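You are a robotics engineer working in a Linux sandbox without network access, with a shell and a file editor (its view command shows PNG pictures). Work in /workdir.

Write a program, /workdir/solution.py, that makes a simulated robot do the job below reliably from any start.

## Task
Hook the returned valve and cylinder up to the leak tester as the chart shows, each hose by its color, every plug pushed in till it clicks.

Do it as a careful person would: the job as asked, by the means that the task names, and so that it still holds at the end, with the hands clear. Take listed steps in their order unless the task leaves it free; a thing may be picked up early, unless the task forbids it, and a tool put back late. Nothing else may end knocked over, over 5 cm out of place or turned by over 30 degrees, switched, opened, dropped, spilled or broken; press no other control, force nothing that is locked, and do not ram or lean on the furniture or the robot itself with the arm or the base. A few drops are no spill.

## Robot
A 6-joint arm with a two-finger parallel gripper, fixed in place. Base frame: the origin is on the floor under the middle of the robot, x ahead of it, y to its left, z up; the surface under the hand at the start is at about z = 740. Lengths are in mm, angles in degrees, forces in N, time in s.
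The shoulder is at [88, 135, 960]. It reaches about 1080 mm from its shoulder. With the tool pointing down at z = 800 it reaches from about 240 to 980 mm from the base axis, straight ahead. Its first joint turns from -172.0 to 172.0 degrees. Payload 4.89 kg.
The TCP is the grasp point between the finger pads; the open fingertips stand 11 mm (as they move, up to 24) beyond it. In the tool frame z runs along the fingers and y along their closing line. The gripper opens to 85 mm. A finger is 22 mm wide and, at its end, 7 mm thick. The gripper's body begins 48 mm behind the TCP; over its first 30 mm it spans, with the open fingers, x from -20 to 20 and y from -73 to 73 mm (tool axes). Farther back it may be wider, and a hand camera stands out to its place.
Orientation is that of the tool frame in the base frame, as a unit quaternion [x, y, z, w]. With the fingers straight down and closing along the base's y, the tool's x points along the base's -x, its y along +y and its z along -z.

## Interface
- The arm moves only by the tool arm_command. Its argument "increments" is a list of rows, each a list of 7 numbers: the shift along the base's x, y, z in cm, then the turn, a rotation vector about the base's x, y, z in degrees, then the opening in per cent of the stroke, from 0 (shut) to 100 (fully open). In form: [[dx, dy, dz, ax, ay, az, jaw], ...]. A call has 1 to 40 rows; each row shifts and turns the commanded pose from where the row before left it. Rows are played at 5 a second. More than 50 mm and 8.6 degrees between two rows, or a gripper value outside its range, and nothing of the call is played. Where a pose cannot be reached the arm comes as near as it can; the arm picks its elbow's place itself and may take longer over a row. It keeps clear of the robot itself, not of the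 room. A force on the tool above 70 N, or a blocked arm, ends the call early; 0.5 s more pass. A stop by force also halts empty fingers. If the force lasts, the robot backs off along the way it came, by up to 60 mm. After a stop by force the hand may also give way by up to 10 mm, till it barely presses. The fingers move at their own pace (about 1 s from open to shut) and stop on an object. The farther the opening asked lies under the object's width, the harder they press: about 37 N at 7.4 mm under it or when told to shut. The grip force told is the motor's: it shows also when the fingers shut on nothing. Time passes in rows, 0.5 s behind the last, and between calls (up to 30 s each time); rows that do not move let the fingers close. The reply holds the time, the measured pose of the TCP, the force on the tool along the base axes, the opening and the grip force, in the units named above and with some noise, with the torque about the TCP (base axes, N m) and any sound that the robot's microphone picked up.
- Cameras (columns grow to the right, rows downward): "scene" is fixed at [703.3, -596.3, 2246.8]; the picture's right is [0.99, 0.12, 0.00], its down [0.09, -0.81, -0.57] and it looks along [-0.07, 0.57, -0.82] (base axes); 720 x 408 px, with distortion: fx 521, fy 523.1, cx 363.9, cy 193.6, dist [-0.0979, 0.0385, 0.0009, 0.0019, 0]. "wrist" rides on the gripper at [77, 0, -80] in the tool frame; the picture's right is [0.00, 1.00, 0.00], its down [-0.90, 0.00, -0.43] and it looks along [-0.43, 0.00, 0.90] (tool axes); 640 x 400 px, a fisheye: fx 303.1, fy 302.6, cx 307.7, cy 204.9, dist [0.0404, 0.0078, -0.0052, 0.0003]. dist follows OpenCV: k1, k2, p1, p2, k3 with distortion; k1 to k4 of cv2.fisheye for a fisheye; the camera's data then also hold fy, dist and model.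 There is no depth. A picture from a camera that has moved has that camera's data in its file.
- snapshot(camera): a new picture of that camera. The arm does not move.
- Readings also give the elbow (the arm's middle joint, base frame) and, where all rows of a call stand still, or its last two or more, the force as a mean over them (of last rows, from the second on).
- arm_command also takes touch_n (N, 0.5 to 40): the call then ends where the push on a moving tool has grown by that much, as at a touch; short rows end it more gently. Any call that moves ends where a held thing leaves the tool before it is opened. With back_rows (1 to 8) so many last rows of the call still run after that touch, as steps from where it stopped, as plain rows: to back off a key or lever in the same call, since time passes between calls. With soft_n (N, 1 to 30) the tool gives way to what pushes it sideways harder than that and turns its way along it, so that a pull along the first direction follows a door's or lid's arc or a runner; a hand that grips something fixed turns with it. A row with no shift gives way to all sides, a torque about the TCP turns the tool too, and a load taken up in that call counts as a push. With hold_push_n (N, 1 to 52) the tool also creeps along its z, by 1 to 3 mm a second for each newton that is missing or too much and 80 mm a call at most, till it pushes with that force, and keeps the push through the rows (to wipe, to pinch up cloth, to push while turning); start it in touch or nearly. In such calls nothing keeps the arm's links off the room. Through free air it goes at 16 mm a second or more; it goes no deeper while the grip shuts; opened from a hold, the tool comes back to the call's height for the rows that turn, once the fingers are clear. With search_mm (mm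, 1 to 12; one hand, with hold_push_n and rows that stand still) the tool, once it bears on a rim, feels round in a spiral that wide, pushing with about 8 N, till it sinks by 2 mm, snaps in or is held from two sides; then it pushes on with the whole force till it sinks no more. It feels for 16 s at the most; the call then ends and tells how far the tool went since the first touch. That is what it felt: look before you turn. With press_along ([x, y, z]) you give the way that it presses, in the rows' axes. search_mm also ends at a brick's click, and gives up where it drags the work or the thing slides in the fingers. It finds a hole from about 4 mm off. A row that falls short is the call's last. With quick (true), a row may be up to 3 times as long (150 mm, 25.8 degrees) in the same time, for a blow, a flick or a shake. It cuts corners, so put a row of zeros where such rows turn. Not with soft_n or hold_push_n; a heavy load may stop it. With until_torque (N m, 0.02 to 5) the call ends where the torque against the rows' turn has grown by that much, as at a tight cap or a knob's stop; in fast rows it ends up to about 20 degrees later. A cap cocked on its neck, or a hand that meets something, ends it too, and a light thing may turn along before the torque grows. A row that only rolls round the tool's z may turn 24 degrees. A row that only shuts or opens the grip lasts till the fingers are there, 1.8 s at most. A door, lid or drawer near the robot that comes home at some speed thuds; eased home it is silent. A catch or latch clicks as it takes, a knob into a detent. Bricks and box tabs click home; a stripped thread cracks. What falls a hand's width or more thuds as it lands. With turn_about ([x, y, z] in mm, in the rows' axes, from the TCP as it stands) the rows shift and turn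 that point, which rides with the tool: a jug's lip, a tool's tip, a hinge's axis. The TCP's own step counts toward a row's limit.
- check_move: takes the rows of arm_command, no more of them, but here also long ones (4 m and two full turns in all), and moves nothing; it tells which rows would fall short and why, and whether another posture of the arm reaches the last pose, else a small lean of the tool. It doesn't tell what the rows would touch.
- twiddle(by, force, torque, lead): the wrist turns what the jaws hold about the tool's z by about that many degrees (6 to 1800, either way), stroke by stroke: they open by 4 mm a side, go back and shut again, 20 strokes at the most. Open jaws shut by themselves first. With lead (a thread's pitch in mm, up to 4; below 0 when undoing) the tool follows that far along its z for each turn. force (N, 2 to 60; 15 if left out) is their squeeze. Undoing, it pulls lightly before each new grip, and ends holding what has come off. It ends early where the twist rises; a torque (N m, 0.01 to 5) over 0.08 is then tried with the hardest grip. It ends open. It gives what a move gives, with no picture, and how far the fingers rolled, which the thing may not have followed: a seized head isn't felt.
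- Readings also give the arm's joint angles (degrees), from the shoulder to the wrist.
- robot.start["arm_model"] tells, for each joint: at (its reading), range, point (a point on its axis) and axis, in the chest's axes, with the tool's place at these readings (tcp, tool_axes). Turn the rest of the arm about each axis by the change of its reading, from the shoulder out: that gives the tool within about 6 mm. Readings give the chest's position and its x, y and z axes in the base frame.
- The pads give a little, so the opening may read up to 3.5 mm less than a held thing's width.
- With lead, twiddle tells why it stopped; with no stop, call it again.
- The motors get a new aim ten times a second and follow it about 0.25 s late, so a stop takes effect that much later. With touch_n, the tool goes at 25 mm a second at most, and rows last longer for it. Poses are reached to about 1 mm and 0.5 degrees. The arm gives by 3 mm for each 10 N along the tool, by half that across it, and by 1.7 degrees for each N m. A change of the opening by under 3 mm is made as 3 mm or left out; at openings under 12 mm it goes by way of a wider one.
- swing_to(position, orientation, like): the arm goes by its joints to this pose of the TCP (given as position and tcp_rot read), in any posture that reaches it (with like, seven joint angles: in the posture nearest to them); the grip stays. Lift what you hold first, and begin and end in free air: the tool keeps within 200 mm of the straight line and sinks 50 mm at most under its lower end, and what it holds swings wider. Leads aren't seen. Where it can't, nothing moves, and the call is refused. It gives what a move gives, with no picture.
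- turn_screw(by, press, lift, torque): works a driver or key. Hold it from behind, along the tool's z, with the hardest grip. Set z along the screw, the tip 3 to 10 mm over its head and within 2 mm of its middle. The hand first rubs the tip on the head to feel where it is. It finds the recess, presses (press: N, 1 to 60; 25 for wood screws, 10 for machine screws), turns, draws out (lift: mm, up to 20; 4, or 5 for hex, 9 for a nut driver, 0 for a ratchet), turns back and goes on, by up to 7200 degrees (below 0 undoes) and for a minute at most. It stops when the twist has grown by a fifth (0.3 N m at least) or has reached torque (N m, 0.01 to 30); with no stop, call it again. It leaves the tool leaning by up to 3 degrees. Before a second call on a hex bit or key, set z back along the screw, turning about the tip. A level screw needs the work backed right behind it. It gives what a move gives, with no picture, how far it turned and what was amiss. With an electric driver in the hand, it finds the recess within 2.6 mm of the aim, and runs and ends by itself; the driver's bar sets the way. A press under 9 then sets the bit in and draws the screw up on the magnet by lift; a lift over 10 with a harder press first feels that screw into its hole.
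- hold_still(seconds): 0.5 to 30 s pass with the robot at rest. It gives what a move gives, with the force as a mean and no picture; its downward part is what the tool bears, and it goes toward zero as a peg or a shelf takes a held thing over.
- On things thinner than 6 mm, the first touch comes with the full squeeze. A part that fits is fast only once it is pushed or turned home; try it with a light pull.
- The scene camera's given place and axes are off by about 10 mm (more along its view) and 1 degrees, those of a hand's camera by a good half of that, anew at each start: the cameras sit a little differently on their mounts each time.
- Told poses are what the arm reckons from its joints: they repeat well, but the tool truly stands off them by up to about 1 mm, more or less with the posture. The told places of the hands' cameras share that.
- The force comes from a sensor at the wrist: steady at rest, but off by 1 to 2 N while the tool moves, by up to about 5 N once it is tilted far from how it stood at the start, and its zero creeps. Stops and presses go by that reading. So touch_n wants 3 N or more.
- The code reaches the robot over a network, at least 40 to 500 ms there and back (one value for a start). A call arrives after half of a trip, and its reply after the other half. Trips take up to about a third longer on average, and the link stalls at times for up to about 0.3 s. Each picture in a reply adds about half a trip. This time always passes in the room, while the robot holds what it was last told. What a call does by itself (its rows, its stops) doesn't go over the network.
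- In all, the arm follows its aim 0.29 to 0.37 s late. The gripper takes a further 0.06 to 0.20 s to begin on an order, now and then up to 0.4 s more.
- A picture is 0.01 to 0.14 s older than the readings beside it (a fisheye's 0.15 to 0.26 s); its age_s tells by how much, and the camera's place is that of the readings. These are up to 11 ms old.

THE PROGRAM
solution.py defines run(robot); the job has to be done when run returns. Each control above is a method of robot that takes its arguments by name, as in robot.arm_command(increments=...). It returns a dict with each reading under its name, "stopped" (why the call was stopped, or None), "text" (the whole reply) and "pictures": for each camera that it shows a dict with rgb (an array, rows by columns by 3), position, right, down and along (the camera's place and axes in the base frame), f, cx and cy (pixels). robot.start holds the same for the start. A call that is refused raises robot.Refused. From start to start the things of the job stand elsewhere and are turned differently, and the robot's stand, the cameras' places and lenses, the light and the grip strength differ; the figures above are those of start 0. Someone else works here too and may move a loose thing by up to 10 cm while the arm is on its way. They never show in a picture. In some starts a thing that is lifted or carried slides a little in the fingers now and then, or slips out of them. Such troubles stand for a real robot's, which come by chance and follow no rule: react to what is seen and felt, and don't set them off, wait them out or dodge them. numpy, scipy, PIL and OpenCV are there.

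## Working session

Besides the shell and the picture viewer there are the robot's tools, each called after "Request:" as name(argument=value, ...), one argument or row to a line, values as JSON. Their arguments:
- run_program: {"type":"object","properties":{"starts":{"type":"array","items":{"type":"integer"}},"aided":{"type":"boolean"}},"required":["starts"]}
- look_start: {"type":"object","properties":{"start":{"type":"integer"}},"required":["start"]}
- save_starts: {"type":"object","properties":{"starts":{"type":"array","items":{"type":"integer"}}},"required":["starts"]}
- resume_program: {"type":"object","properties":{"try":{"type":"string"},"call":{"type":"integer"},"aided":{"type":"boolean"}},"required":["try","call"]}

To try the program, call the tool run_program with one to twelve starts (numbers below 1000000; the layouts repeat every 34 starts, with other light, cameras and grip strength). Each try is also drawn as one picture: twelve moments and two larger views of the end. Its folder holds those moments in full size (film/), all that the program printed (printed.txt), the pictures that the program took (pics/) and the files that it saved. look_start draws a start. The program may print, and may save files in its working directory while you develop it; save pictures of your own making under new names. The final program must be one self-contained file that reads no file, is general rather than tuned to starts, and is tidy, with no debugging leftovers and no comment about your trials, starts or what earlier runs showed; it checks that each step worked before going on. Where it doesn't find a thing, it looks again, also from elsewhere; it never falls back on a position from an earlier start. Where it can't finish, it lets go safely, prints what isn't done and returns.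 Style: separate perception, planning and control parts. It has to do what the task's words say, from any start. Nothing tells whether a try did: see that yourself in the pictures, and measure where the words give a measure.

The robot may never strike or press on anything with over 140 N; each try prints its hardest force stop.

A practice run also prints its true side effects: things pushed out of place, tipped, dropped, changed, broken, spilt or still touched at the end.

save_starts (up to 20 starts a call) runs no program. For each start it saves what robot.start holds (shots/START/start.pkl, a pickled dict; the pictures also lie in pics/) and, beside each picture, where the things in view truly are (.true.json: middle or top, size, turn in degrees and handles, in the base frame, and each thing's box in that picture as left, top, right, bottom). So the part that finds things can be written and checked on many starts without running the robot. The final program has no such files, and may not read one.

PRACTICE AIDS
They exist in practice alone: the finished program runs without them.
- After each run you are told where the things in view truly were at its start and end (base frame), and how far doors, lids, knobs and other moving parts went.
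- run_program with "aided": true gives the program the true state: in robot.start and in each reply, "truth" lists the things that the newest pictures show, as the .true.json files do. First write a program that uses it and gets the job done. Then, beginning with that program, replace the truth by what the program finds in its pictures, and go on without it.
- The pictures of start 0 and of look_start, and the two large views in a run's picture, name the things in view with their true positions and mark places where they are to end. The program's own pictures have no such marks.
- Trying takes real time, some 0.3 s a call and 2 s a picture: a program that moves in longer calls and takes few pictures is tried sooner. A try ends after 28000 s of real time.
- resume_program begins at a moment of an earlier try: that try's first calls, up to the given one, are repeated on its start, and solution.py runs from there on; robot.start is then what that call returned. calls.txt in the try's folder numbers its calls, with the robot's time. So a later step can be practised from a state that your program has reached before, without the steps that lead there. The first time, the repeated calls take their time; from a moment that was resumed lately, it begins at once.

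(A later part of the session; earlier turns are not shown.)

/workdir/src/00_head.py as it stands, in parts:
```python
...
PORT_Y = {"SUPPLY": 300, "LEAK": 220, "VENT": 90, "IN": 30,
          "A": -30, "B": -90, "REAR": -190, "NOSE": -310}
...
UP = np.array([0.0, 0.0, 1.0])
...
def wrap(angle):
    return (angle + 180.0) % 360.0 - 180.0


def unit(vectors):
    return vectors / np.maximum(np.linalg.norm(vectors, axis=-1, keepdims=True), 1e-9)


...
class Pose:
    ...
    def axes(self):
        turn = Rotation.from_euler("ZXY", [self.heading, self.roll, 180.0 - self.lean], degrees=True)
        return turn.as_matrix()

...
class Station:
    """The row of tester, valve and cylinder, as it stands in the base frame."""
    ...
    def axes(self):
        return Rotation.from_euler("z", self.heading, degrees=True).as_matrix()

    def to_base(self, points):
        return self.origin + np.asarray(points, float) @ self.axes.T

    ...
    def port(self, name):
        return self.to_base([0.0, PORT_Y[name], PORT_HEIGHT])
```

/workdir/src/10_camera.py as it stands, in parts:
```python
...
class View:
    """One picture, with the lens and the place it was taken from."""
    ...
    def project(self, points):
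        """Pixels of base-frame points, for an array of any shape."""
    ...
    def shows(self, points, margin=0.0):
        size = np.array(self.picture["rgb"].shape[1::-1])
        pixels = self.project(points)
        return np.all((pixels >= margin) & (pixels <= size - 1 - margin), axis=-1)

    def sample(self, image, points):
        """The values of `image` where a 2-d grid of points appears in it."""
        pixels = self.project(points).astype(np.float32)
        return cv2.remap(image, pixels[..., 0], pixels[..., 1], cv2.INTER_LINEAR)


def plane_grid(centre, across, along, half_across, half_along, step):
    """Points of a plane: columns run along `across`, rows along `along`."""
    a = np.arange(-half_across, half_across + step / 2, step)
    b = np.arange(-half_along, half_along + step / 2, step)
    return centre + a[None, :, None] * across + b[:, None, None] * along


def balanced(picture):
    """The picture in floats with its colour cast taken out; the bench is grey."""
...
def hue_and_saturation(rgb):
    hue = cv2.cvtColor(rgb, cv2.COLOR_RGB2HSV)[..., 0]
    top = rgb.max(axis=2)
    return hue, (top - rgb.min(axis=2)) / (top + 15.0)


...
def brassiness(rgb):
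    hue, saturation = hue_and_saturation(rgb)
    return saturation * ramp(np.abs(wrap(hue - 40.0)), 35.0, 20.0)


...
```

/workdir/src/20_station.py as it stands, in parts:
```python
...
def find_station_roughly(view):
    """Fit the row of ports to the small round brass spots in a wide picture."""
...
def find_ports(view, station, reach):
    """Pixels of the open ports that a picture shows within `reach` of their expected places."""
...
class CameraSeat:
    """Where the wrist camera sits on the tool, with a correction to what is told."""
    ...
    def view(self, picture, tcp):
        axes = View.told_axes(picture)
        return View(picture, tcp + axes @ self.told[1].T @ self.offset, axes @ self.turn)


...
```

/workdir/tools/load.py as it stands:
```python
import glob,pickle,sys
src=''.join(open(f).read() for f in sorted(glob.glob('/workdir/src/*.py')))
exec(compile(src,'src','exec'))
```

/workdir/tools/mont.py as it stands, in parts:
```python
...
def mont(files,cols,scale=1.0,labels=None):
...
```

Request:
run_program(
  starts=[1,7,11,12,18,20,23,26,29,32,33,21],
  aided=true,
)

```text
start 1: the program ran to its end; ended at 52 s after 30 calls; force stops 0; side effects: none; picture: runs/011_start1/film.png
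truly, at the start (base frame, mm): blue air hose middle [438.0, 327.0, 744.0]; blue hose plug middle [549.0, 235.0, 748.0], turned 77.0 degrees; blue hose plug middle [575.0, 280.0, 748.0], turned -142.0 degrees; green air hose middle [529.0, 447.0, 744.0]; green hose plug middle [645.0, 363.0, 748.0], turned -151.0 degrees; green hose plug middle [668.0, 410.0, 748.0], turned -159.0 degrees; red air hose middle [874.0, 220.0, 744.0]; red hose plug middle [753.0, 290.0, 748.0], turned -147.0 degrees; red hose plug middle [781.0, 333.0, 748.0], turned 70.0 degrees; yellow air hose middle [649.0, 25.0, 744.0]; yellow hose plug middle [605.0, 162.0, 748.0], turned 153.0 degrees; yellow hose plug middle [657.0, 168.0, 748.0], turned 137.0 degrees
truly, at the end (base frame, mm): blue air hose middle [438.0, 327.0, 744.0]; blue hose plug middle [549.0, 235.0, 748.0], turned 77.0 degrees; blue hose plug middle [575.0, 280.0, 748.0], turned -142.0 degrees; green air hose middle [529.0, 447.0, 744.0]; green hose plug middle [645.0, 363.0, 748.0], turned -151.0 degrees; green hose plug middle [668.0, 410.0, 748.0], turned -159.0 degrees; red air hose middle [874.0, 220.0, 744.0]; red hose plug middle [753.0, 290.0, 748.0], turned -147.0 degrees; red hose plug middle [781.0, 333.0, 748.0], turned 70.0 degrees; yellow air hose middle [649.0, 25.0, 744.0]; yellow hose plug middle [605.0, 162.0, 748.0], turned 153.0 degrees; yellow hose plug middle [657.0, 168.0, 748.0], turned 137.0 degrees
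[ 4.3  1.5  5.7 -0.4 -0.2 -0.1] [781.3 357.4 740.9] 45.02 0.09 29

start 7: the program ran to its end; ended at 38 s after 25 calls; force stops 0; side effects: none; picture: runs/011_start7/film.png
truly, at the start (base frame, mm): blue air hose middle [410.0, 593.0, 746.0]; blue hose plug middle [427.0, 458.0, 750.0], turned -97.0 degrees; blue hose plug middle [473.0, 466.0, 749.0], turned -46.0 degrees; green air hose middle [521.0, 639.0, 744.0]; green hose plug middle [599.0, 522.0, 748.0], turned 123.0 degrees; green hose plug middle [637.0, 552.0, 748.0], turned -164.0 degrees; red air hose middle [834.0, 316.0, 745.0]; red hose plug middle [699.0, 364.0, 748.0], turned 76.0 degrees; red hose plug middle [723.0, 410.0, 748.0], turned 67.0 degrees; yellow air hose middle [788.0, 209.0, 744.0]; yellow hose plug middle [653.0, 257.0, 748.0], turned -154.0 degrees; yellow hose plug middle [679.0, 302.0, 748.0], turned -171.0 degrees
truly, at the end (base frame, mm): blue air hose middle [410.0, 593.0, 746.0]; blue hose plug middle [427.0, 458.0, 750.0], turned -97.0 degrees; blue hose plug middle [473.0, 466.0, 749.0], turned -46.0 degrees; green air hose middle [521.0, 639.0, 744.0]; green hose plug middle [599.0, 522.0, 748.0], turned 123.0 degrees; green hose plug middle [637.0, 552.0, 748.0], turned -164.0 degrees; red air hose middle [834.0, 316.0, 745.0]; red hose plug middle [699.0, 364.0, 748.0], turned 76.0 degrees; red hose plug middle [723.0, 410.0, 748.0], turned 67.0 degrees; yellow air hose middle [788.0, 209.0, 744.0]; yellow hose plug middle [653.0, 257.0, 748.0], turned -154.0 degrees; yellow hose plug middle [679.0, 302.0, 748.0], turned -171.0 degrees; hook-up chart middle [849.0, 657.0, 873.0], turned -49.0 degrees
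[-0.9  0.9  0.2  0.2 -0.4  0.4] [745.1 464.  740. ] 45.11 0.13 27

start 11: the program ran to its end; ended at 44 s after 25 calls; force stops 0; side effects: none; picture: runs/011_start11/film.png
truly, at the start (base frame, mm): blue air hose middle [432.0, 522.0, 744.0]; blue hose plug middle [521.0, 410.0, 748.0], turned 65.0 degrees; blue hose plug middle [556.0, 449.0, 748.0], turned -154.0 degrees; green air hose middle [557.0, 538.0, 744.0]; green hose plug middle [677.0, 459.0, 748.0], turned -149.0 degrees; green hose plug middle [697.0, 506.0, 748.0], turned -157.0 degrees; red air hose middle [962.0, 286.0, 744.0]; red hose plug middle [829.0, 332.0, 748.0], turned -140.0 degrees; red hose plug middle [849.0, 380.0, 748.0], turned 80.0 degrees; yellow air hose middle [733.0, 284.0, 744.0]; yellow hose plug middle [622.0, 375.0, 748.0], turned -174.0 degrees; yellow hose plug middle [662.0, 409.0, 748.0], turned 169.0 degrees
truly, at the end (base frame, mm): blue air hose middle [432.0, 522.0, 744.0]; blue hose plug middle [521.0, 410.0, 748.0], turned 65.0 degrees; blue hose plug middle [556.0, 449.0, 748.0], turned -154.0 degrees; green air hose middle [557.0, 538.0, 744.0]; green hose plug middle [677.0, 459.0, 748.0], turned -149.0 degrees; green hose plug middle [697.0, 506.0, 748.0], turned -157.0 degrees; red air hose middle [962.0, 286.0, 744.0]; red hose plug middle [829.0, 332.0, 748.0], turned -140.0 degrees; red hose plug middle [849.0, 380.0, 748.0], turned 80.0 degrees; yellow air hose middle [733.0, 284.0, 744.0]; yellow hose plug middle [622.0, 375.0, 748.0], turned -174.0 degrees; yellow hose plug middle [662.0, 409.0, 748.0], turned 169.0 degrees; hook-up chart middle [853.0, 742.0, 873.0], turned -48.0 degrees
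[ 4.2 -0.1  7.9  0.4  0.5 -0.3] [745.9 533.9 741.5] 44.98 0.18 28

start 12: the program ran to its end; ended at 39 s after 25 calls; force stops 0; side effects: none; picture: runs/011_start12/film.png
truly, at the start (base frame, mm): blue air hose middle [466.0, 532.0, 744.0]; blue hose plug middle [551.0, 417.0, 748.0], turned 65.0 degrees; blue hose plug middle [587.0, 455.0, 748.0], turned 179.0 degrees; green air hose middle [467.0, 652.0, 745.0]; green hose plug middle [486.0, 511.0, 748.0], turned -174.0 degrees; green hose plug middle [536.0, 524.0, 748.0], turned 168.0 degrees; red air hose middle [888.0, 290.0, 744.0]; red hose plug middle [761.0, 342.0, 748.0], turned -135.0 degrees; red hose plug middle [780.0, 391.0, 748.0], turned 81.0 degrees; yellow air hose middle [738.0, 260.0, 744.0]; yellow hose plug middle [594.0, 260.0, 748.0], turned -142.0 degrees; yellow hose plug middle [604.0, 311.0, 748.0], turned -151.0 degrees
truly, at the end (base frame, mm): blue air hose middle [466.0, 532.0, 744.0]; blue hose plug middle [551.0, 417.0, 748.0], turned 65.0 degrees; blue hose plug middle [587.0, 455.0, 748.0], turned 179.0 degrees; green air hose middle [467.0, 652.0, 745.0]; green hose plug middle [486.0, 511.0, 748.0], turned -174.0 degrees; green hose plug middle [536.0, 524.0, 748.0], turned 168.0 degrees; red air hose middle [888.0, 290.0, 744.0]; red hose plug middle [761.0, 342.0, 748.0], turned -135.0 degrees; red hose plug middle [780.0, 391.0, 748.0], turned 81.0 degrees; yellow air hose middle [738.0, 260.0, 744.0]; yellow hose plug middle [594.0, 260.0, 748.0], turned -142.0 degrees; yellow hose plug middle [604.0, 311.0, 748.0], turned -151.0 degrees; hook-up chart middle [833.0, 650.0, 873.0], turned -36.0 degrees
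[ 5.4  1.5 -6.7 -0.4 -0.5 -0. ] [675.2 533.5 736.5] 44.97 0.18 28

start 18: the program ran to its end; ended at 30 s after 20 calls; force stops 0; side effects: none; picture: runs/011_start18/film.png
truly, at the start (base frame, mm): blue air hose middle [519.0, 507.0, 744.0]; blue hose plug middle [545.0, 366.0, 748.0], turned 39.0 degrees; blue hose plug middle [593.0, 384.0, 748.0], turned 177.0 degrees; green air hose middle [519.0, 628.0, 745.0]; green hose plug middle [565.0, 501.0, 748.0], turned 22.0 degrees; green hose plug middle [615.0, 518.0, 749.0], turned 45.0 degrees; red air hose middle [728.0, 312.0, 744.0]; red hose plug middle [654.0, 436.0, 748.0], turned 146.0 degrees; red hose plug middle [703.0, 454.0, 748.0], turned 45.0 degrees; yellow air hose middle [735.0, 186.0, 745.0]; yellow hose plug middle [618.0, 252.0, 750.0], turned 4.0 degrees; yellow hose plug middle [654.0, 302.0, 749.0], turned -88.0 degrees
truly, at the end (base frame, mm): blue air hose middle [519.0, 507.0, 744.0]; blue hose plug middle [545.0, 366.0, 748.0], turned 39.0 degrees; blue hose plug middle [593.0, 384.0, 748.0], turned 177.0 degrees; green air hose middle [519.0, 628.0, 745.0]; green hose plug middle [565.0, 501.0, 748.0], turned 22.0 degrees; green hose plug middle [615.0, 518.0, 749.0], turned 45.0 degrees; red air hose middle [728.0, 312.0, 744.0]; red hose plug middle [654.0, 436.0, 748.0], turned 146.0 degrees; red hose plug middle [703.0, 454.0, 748.0], turned 45.0 degrees; yellow air hose middle [735.0, 186.0, 745.0]; yellow hose plug middle [618.0, 252.0, 750.0], turned 4.0 degrees; yellow hose plug middle [654.0, 302.0, 749.0], turned -88.0 degrees; hook-up chart middle [873.0, 590.0, 873.0], turned -49.0 degrees
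[-1.1 -0.8 -7.7  0.1  0.6 -0. ] [710.3 499.6 738.1] 45.06 0.21 27

start 20: the program ran to its end; ended at 44 s after 25 calls; force stops 0; side effects: none; picture: runs/011_start20/film.png
truly, at the start (base frame, mm): blue air hose middle [440.0, 362.0, 744.0]; blue hose plug middle [509.0, 234.0, 748.0], turned 51.0 degrees; blue hose plug middle [548.0, 270.0, 748.0], turned 166.0 degrees; green air hose middle [421.0, 420.0, 746.0]; green hose plug middle [538.0, 333.0, 749.0], turned 36.0 degrees; green hose plug middle [563.0, 395.0, 748.0], turned 69.0 degrees; red air hose middle [906.0, 197.0, 744.0]; red hose plug middle [796.0, 262.0, 748.0], turned -124.0 degrees; red hose plug middle [811.0, 311.0, 748.0], turned 94.0 degrees; yellow air hose middle [652.0, 72.0, 744.0]; yellow hose plug middle [576.0, 193.0, 748.0], turned 168.0 degrees; yellow hose plug middle [624.0, 213.0, 748.0], turned 151.0 degrees
truly, at the end (base frame, mm): blue air hose middle [440.0, 362.0, 744.0]; blue hose plug middle [509.0, 234.0, 748.0], turned 51.0 degrees; blue hose plug middle [548.0, 270.0, 748.0], turned 166.0 degrees; green air hose middle [421.0, 420.0, 746.0]; green hose plug middle [538.0, 333.0, 749.0], turned 36.0 degrees; green hose plug middle [563.0, 395.0, 748.0], turned 69.0 degrees; red air hose middle [906.0, 197.0, 744.0]; red hose plug middle [796.0, 262.0, 748.0], turned -124.0 degrees; red hose plug middle [811.0, 311.0, 748.0], turned 94.0 degrees; yellow air hose middle [652.0, 72.0, 744.0]; yellow hose plug middle [576.0, 193.0, 748.0], turned 168.0 degrees; yellow hose plug middle [624.0, 213.0, 748.0], turned 151.0 degrees
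[ 1.1 -0.9 -8.2  0.6 -0.5 -0.6] [745.8 392.5 739.1] 45.01 0.11 27

start 23: the program ran to its end; ended at 31 s after 20 calls; force stops 0; side effects: none; picture: runs/011_start23/film.png
truly, at the start (base frame, mm): blue air hose middle [504.0, 289.0, 744.0]; blue hose plug middle [637.0, 234.0, 748.0], turned 94.0 degrees; blue hose plug middle [648.0, 285.0, 748.0], turned -125.0 degrees; green air hose middle [622.0, 544.0, 744.0]; green hose plug middle [689.0, 423.0, 748.0], turned 153.0 degrees; green hose plug middle [734.0, 450.0, 748.0], turned 176.0 degrees; red air hose middle [935.0, 93.0, 744.0]; red hose plug middle [830.0, 191.0, 749.0], turned -162.0 degrees; red hose plug middle [872.0, 222.0, 748.0], turned 58.0 degrees; yellow air hose middle [802.0, 225.0, 744.0]; yellow hose plug middle [745.0, 298.0, 748.0], turned -112.0 degrees; yellow hose plug middle [754.0, 349.0, 748.0], turned 121.0 degrees
truly, at the end (base frame, mm): blue air hose middle [504.0, 289.0, 744.0]; blue hose plug middle [637.0, 234.0, 748.0], turned 94.0 degrees; blue hose plug middle [648.0, 285.0, 748.0], turned -125.0 degrees; green air hose middle [622.0, 544.0, 744.0]; green hose plug middle [689.0, 423.0, 748.0], turned 153.0 degrees; green hose plug middle [734.0, 450.0, 748.0], turned 176.0 degrees; red air hose middle [935.0, 93.0, 744.0]; red hose plug middle [830.0, 191.0, 749.0], turned -162.0 degrees; red hose plug middle [872.0, 222.0, 748.0], turned 58.0 degrees; yellow air hose middle [802.0, 225.0, 744.0]; yellow hose plug middle [745.0, 298.0, 748.0], turned -112.0 degrees; yellow hose plug middle [754.0, 349.0, 748.0], turned 121.0 degrees; hook-up chart middle [983.0, 527.0, 873.0], turned -52.0 degrees
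[ 3.3  3.  13.6  0.  -0.4  0.2] [816.8 391.5 741.5] 44.98 0.15 25

start 26: the program ran to its end; ended at 56 s after 32 calls; force stops 0; side effects: none; picture: runs/011_start26/film.png
truly, at the start (base frame, mm): blue air hose middle [406.0, 459.0, 744.0]; blue hose plug middle [495.0, 346.0, 748.0], turned 65.0 degrees; blue hose plug middle [530.0, 385.0, 748.0], turned -154.0 degrees; green air hose middle [549.0, 603.0, 744.0]; green hose plug middle [584.0, 476.0, 748.0], turned 69.0 degrees; green hose plug middle [635.0, 484.0, 748.0], turned 164.0 degrees; red air hose middle [722.0, 244.0, 744.0]; red hose plug middle [604.0, 327.0, 748.0], turned 102.0 degrees; red hose plug middle [640.0, 363.0, 748.0], turned 60.0 degrees; yellow air hose middle [852.0, 148.0, 744.0]; yellow hose plug middle [707.0, 190.0, 748.0], turned -139.0 degrees; yellow hose plug middle [777.0, 279.0, 748.0], turned 67.0 degrees
truly, at the end (base frame, mm): blue air hose middle [406.0, 459.0, 744.0]; blue hose plug middle [495.0, 346.0, 748.0], turned 65.0 degrees; blue hose plug middle [530.0, 385.0, 748.0], turned -154.0 degrees; green air hose middle [549.0, 603.0, 744.0]; green hose plug middle [584.0, 476.0, 748.0], turned 69.0 degrees; green hose plug middle [635.0, 484.0, 748.0], turned 164.0 degrees; red air hose middle [722.0, 244.0, 744.0]; red hose plug middle [604.0, 327.0, 748.0], turned 102.0 degrees; red hose plug middle [640.0, 363.0, 748.0], turned 60.0 degrees; yellow air hose middle [852.0, 148.0, 744.0]; yellow hose plug middle [707.0, 190.0, 748.0], turned -139.0 degrees; yellow hose plug middle [777.0, 279.0, 748.0], turned 67.0 degrees
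guess 30
[-0.   6.2 -8.3 -1.1  3.7  1.4] [728.1 513.  736.3] 39.46 4.89 5

start 29: the program ran to its end; ended at 47 s after 30 calls; force stops 0; side effects: none; picture: runs/011_start29/film.png
truly, at the start (base frame, mm): blue air hose middle [423.0, 400.0, 744.0]; blue hose plug middle [549.0, 330.0, 748.0], turned 87.0 degrees; blue hose plug middle [566.0, 379.0, 748.0], turned -132.0 degrees; green air hose middle [582.0, 524.0, 745.0]; green hose plug middle [639.0, 410.0, 748.0], turned 45.0 degrees; green hose plug middle [690.0, 423.0, 748.0], turned 14.0 degrees; red air hose middle [825.0, 211.0, 744.0]; red hose plug middle [723.0, 313.0, 748.0], turned -177.0 degrees; red hose plug middle [765.0, 343.0, 748.0], turned 53.0 degrees; yellow air hose middle [539.0, 146.0, 744.0]; yellow hose plug middle [467.0, 270.0, 748.0], turned 166.0 degrees; yellow hose plug middle [516.0, 288.0, 748.0], turned 149.0 degrees
truly, at the end (base frame, mm): blue air hose middle [423.0, 400.0, 744.0]; blue hose plug middle [549.0, 330.0, 748.0], turned 87.0 degrees; blue hose plug middle [566.0, 379.0, 748.0], turned -132.0 degrees; green air hose middle [582.0, 524.0, 745.0]; green hose plug middle [639.0, 410.0, 748.0], turned 45.0 degrees; green hose plug middle [690.0, 423.0, 748.0], turned 14.0 degrees; red air hose middle [825.0, 211.0, 744.0]; red hose plug middle [723.0, 313.0, 748.0], turned -177.0 degrees; red hose plug middle [765.0, 343.0, 748.0], turned 53.0 degrees; yellow air hose middle [539.0, 146.0, 744.0]; yellow hose plug middle [467.0, 270.0, 748.0], turned 166.0 degrees; yellow hose plug middle [516.0, 288.0, 748.0], turned 149.0 degrees
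[-2.7  3.8  4.6 -0.2 -0.1 -0.6] [675.5 462.7 740. ] 44.95 0.16 27

start 32: the program ran to its end; ended at 52 s after 30 calls; force stops 0; side effects: none; picture: runs/011_start32/film.png
truly, at the start (base frame, mm): blue air hose middle [425.0, 522.0, 745.0]; blue hose plug middle [460.0, 381.0, 748.0], turned 62.0 degrees; blue hose plug middle [501.0, 403.0, 749.0], turned -46.0 degrees; green air hose middle [540.0, 380.0, 744.0]; green hose plug middle [618.0, 259.0, 748.0], turned 179.0 degrees; green hose plug middle [656.0, 295.0, 748.0], turned -171.0 degrees; red air hose middle [870.0, 134.0, 744.0]; red hose plug middle [748.0, 211.0, 748.0], turned -164.0 degrees; red hose plug middle [783.0, 249.0, 748.0], turned 66.0 degrees; yellow air hose middle [782.0, 53.0, 744.0]; yellow hose plug middle [658.0, 125.0, 748.0], turned -165.0 degrees; yellow hose plug middle [692.0, 165.0, 748.0], turned 179.0 degrees
truly, at the end (base frame, mm): blue air hose middle [425.0, 522.0, 745.0]; blue hose plug middle [460.0, 381.0, 748.0], turned 62.0 degrees; blue hose plug middle [501.0, 403.0, 749.0], turned -46.0 degrees; green air hose middle [540.0, 380.0, 744.0]; green hose plug middle [618.0, 259.0, 748.0], turned 179.0 degrees; green hose plug middle [656.0, 295.0, 748.0], turned -171.0 degrees; red air hose middle [870.0, 134.0, 744.0]; red hose plug middle [748.0, 211.0, 748.0], turned -164.0 degrees; red hose plug middle [783.0, 249.0, 748.0], turned 66.0 degrees; yellow air hose middle [782.0, 53.0, 744.0]; yellow hose plug middle [658.0, 125.0, 748.0], turned -165.0 degrees; yellow hose plug middle [692.0, 165.0, 748.0], turned 179.0 degrees; hook-up chart middle [912.0, 467.0, 873.0], turned -49.0 degrees
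[-5.   2.5  2.1  0.1 -0.7 -0.4] [745.3 392.3 740.6] 45.02 0.19 27

start 33: the program ran to its end; ended at 49 s after 30 calls; force stops 0; side effects: none; picture: runs/011_start33/film.png
truly, at the start (base frame, mm): blue air hose middle [456.0, 445.0, 746.0]; blue hose plug middle [522.0, 305.0, 749.0], turned -37.0 degrees; blue hose plug middle [610.0, 414.0, 748.0], turned 72.0 degrees; green air hose middle [514.0, 373.0, 744.0]; green hose plug middle [630.0, 287.0, 748.0], turned -148.0 degrees; green hose plug middle [652.0, 338.0, 748.0], turned 87.0 degrees; red air hose middle [862.0, 176.0, 744.0]; red hose plug middle [746.0, 262.0, 748.0], turned -168.0 degrees; red hose plug middle [785.0, 298.0, 748.0], turned 61.0 degrees; yellow air hose middle [820.0, 59.0, 744.0]; yellow hose plug middle [688.0, 117.0, 748.0], turned -158.0 degrees; yellow hose plug middle [717.0, 160.0, 748.0], turned -175.0 degrees
truly, at the end (base frame, mm): blue air hose middle [456.0, 445.0, 746.0]; blue hose plug middle [522.0, 305.0, 749.0], turned -37.0 degrees; blue hose plug middle [610.0, 414.0, 748.0], turned 72.0 degrees; green air hose middle [514.0, 373.0, 744.0]; green hose plug middle [630.0, 287.0, 748.0], turned -148.0 degrees; green hose plug middle [652.0, 338.0, 748.0], turned 87.0 degrees; red air hose middle [862.0, 176.0, 744.0]; red hose plug middle [746.0, 262.0, 748.0], turned -168.0 degrees; red hose plug middle [785.0, 298.0, 748.0], turned 61.0 degrees; yellow air hose middle [820.0, 59.0, 744.0]; yellow hose plug middle [688.0, 117.0, 748.0], turned -158.0 degrees; yellow hose plug middle [717.0, 160.0, 748.0], turned -175.0 degrees; hook-up chart middle [904.0, 480.0, 873.0], turned -46.0 degrees
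[ 1.5  0.1 -3.8 -0.3 -0.4 -0.2] [746.4 392.2 738.7] 44.99 0.16 27

start 21: the program ran to its end; ended at 37 s after 25 calls; force stops 0; side effects: none; picture: runs/011_start21/film.png
truly, at the start (base frame, mm): blue air hose middle [454.0, 61.0, 744.0]; blue hose plug middle [512.0, -70.0, 748.0], turned 50.0 degrees; blue hose plug middle [555.0, -41.0, 748.0], turned -169.0 degrees; green air hose middle [720.0, 140.0, 744.0]; green hose plug middle [664.0, 20.0, 748.0], turned 34.0 degrees; green hose plug middle [709.0, -7.0, 748.0], turned 126.0 degrees; red air hose middle [569.0, -351.0, 747.0]; red hose plug middle [632.0, -216.0, 749.0], turned -54.0 degrees; red hose plug middle [697.0, -278.0, 749.0], turned -74.0 degrees; yellow air hose middle [583.0, -280.0, 745.0]; yellow hose plug middle [506.0, -159.0, 749.0], turned -133.0 degrees; yellow hose plug middle [554.0, -140.0, 748.0], turned -164.0 degrees
truly, at the end (base frame, mm): blue air hose middle [454.0, 61.0, 744.0]; blue hose plug middle [512.0, -70.0, 748.0], turned 50.0 degrees; blue hose plug middle [555.0, -41.0, 748.0], turned -169.0 degrees; green air hose middle [720.0, 140.0, 744.0]; green hose plug middle [664.0, 20.0, 748.0], turned 34.0 degrees; green hose plug middle [709.0, -7.0, 748.0], turned 126.0 degrees; red air hose middle [569.0, -351.0, 747.0]; red hose plug middle [632.0, -216.0, 749.0], turned -54.0 degrees; red hose plug middle [697.0, -278.0, 749.0], turned -74.0 degrees; yellow air hose middle [583.0, -280.0, 745.0]; yellow hose plug middle [506.0, -159.0, 749.0], turned -133.0 degrees; yellow hose plug middle [554.0, -140.0, 748.0], turned -164.0 degrees; hook-up chart middle [969.0, -228.0, 873.0], turned -87.0 degrees
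[  7.3   1.8 -11.9  -0.5  -0.1   0.3] [ 754.6 -100.6  737.6] -0.01 0.21 29
```

```bash
cd /workdir; python3 - <<'E'
exec(open('tools/load.py').read())
sys.path.insert(0,'tools');from mont import mont
ims=[];lab=[]
for d in sorted(glob.glob('runs/01[01]_*')):
    L=pickle.load(open(d+'/log.pkl','rb'));st=Station(*L['st']);seat=CameraSeat(*L['seat'][0],L['seat'][1])
    o=[]
    for e in L['log']:
        if e['tag']=='over':
            v=seat.view(e['picture'],e['tcp']); s=1 if not o else -1
            g=plane_grid(st.to_base([-150,-s*150,8.5]),-st.axes[:,1],-st.axes[:,0],300,200,2)
            o.append(v.sample(e['picture']['rgb'],g)[...,::-1])
    ims.append(np.hstack([o[1][:,:225],o[0][:,75:]]));lab.append(d[9:])
cv2.imwrite('v/a.png',mont(ims,3,1.2,lab))
E
```

```text
(no output)
```

View /workdir/v/a.png

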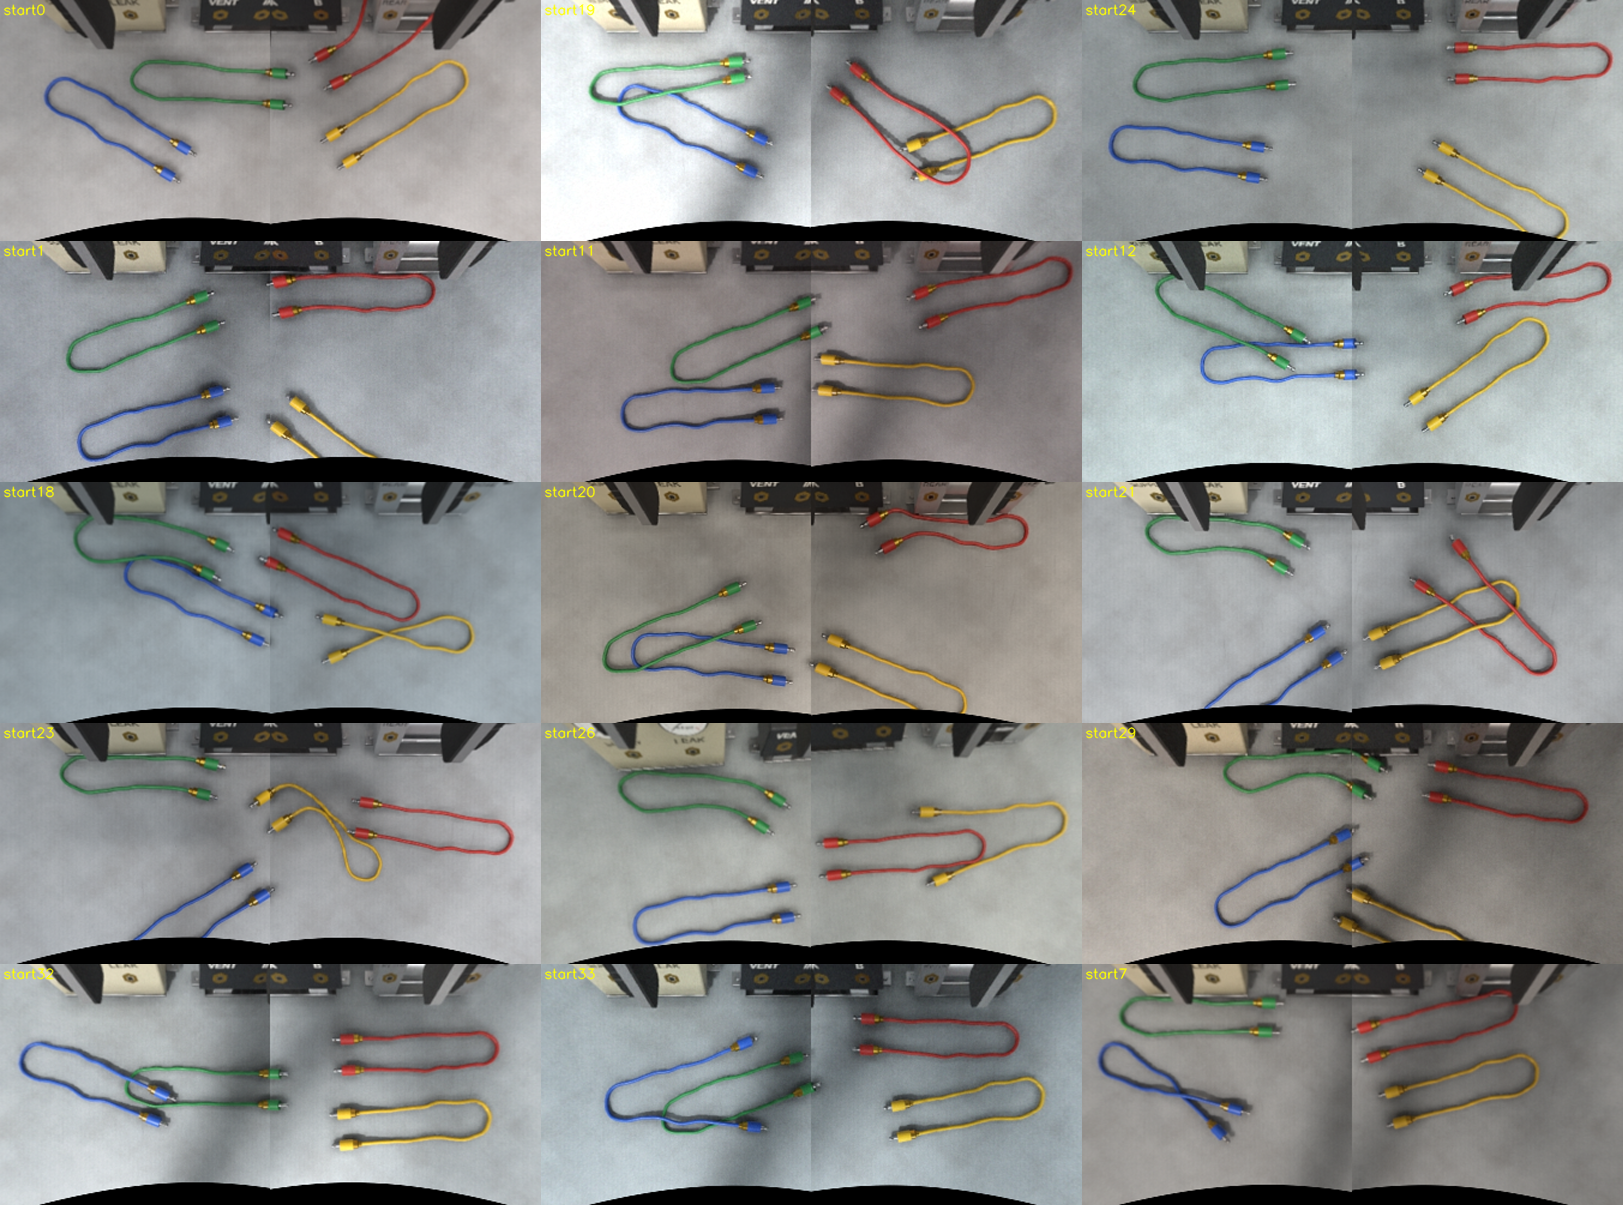

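```bash
cd /workdir; cat >> tools/load.py <<'E'
sys.path.insert(0,'/workdir/tools');from mont import mont
def survey_logs():
    for d in sorted(glob.glob('/workdir/runs/01[01]_*')):
        L=pickle.load(open(d+'/log.pkl','rb'));st=Station(*L['st']);c=L['seat'][1].copy()
        seat=CameraSeat(*L['seat'][0],c)
        if 'start26' not in d:
            sight=[(e['picture'],e['tcp'],find_ports(seat.view(e['picture'],e['tcp']),st,12)) for e in L['log'] if e['tag']=='port']
            yield d,L,st,seat,sight
E
python3 - <<'E'
exec(open('tools/load.py').read())
ims=[]
for d in ('011_start26','011_start11'):
  L=pickle.load(open(f'runs/{d}/log.pkl','rb'))
  for e in L['log']:
    if e['tag']=='wide':
        im=e['picture']['rgb'][...,::-1].copy(); st=find_station_roughly(View(e['picture']))
        if st:
            for n in PORT_Y: cv2.circle(im,tuple(View(e['picture']).project(st.port(n)).round().astype(int)),8,(0,0,255))
        ims+=[im,cv2.cvtColor((brassiness(balanced(e['picture']))*400).clip(0,255).astype(np.uint8),cv2.COLOR_GRAY2BGR)]
cv2.imwrite('v/a.png',mont(ims,2,1.1))
S={}
for d,L,st,seat,sight in survey_logs():
    for e in L['log']:
        if e['tag']!='over': continue
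        v=seat.view(e['picture'],e['tcp']); b=balanced(e['picture']); h,s=hue_and_saturation(b)
        H={t['name'].split()[0]:np.array(t['corners']) for t in e['truth'] if 'corners' in t}
        for t in e['truth']:
            if 'plug' in t['name'] and v.shows(np.array(t['centre']),20):
                c=t['name'].split()[0]; p=np.array(t['centre']); u=v.project(p).round().astype(int)
                if b[u[1],u[0]].max()<50 or c not in H: continue
                S.setdefault(c,[]).append((wrap(h[u[1],u[0]]),s[u[1],u[0]],b[u[1],u[0]].max()/np.median(b)))
                q=H[c][np.argmin(abs(np.linalg.norm(H[c]-p,axis=1)-23))]; ax=unit(p-q); sd=np.cross(ax,UP)
                for k in (-4,0,4):
                    u=v.project(p-15*ax+k*sd).round().astype(int); S.setdefault('brass',[]).append((wrap(h[u[1],u[0]]),s[u[1],u[0]],b[u[1],u[0]].max()/np.median(b)))
for c,v in S.items(): print(c,len(v),np.percentile(v,[3,10,50,90,97],axis=0).T.round(2).tolist())
E
```

```text
blue 56 [[-138.01, -137.77, -136.61, -135.18, -134.44], [0.49, 0.54, 0.63, 0.67, 0.67], [0.91, 0.99, 1.21, 1.38, 1.58]]
brass 672 [[-132.17, 3.3, 40.47, 58.03, 109.47], [0.1, 0.33, 0.62, 0.71, 0.74], [0.51, 0.6, 0.9, 1.38, 1.55]]
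green 56 [[130.28, 131.58, 134.04, 136.21, 136.92], [0.34, 0.36, 0.45, 0.54, 0.56], [0.69, 0.79, 0.95, 1.18, 1.29]]
red 56 [[1.0, 1.36, 1.99, 2.54, 2.69], [0.51, 0.53, 0.63, 0.67, 0.69], [0.9, 0.99, 1.15, 1.34, 1.41]]
yellow 56 [[39.15, 42.63, 44.28, 45.66, 45.86], [0.59, 0.62, 0.72, 0.75, 0.77], [0.97, 1.08, 1.39, 1.67, 1.71]]
```

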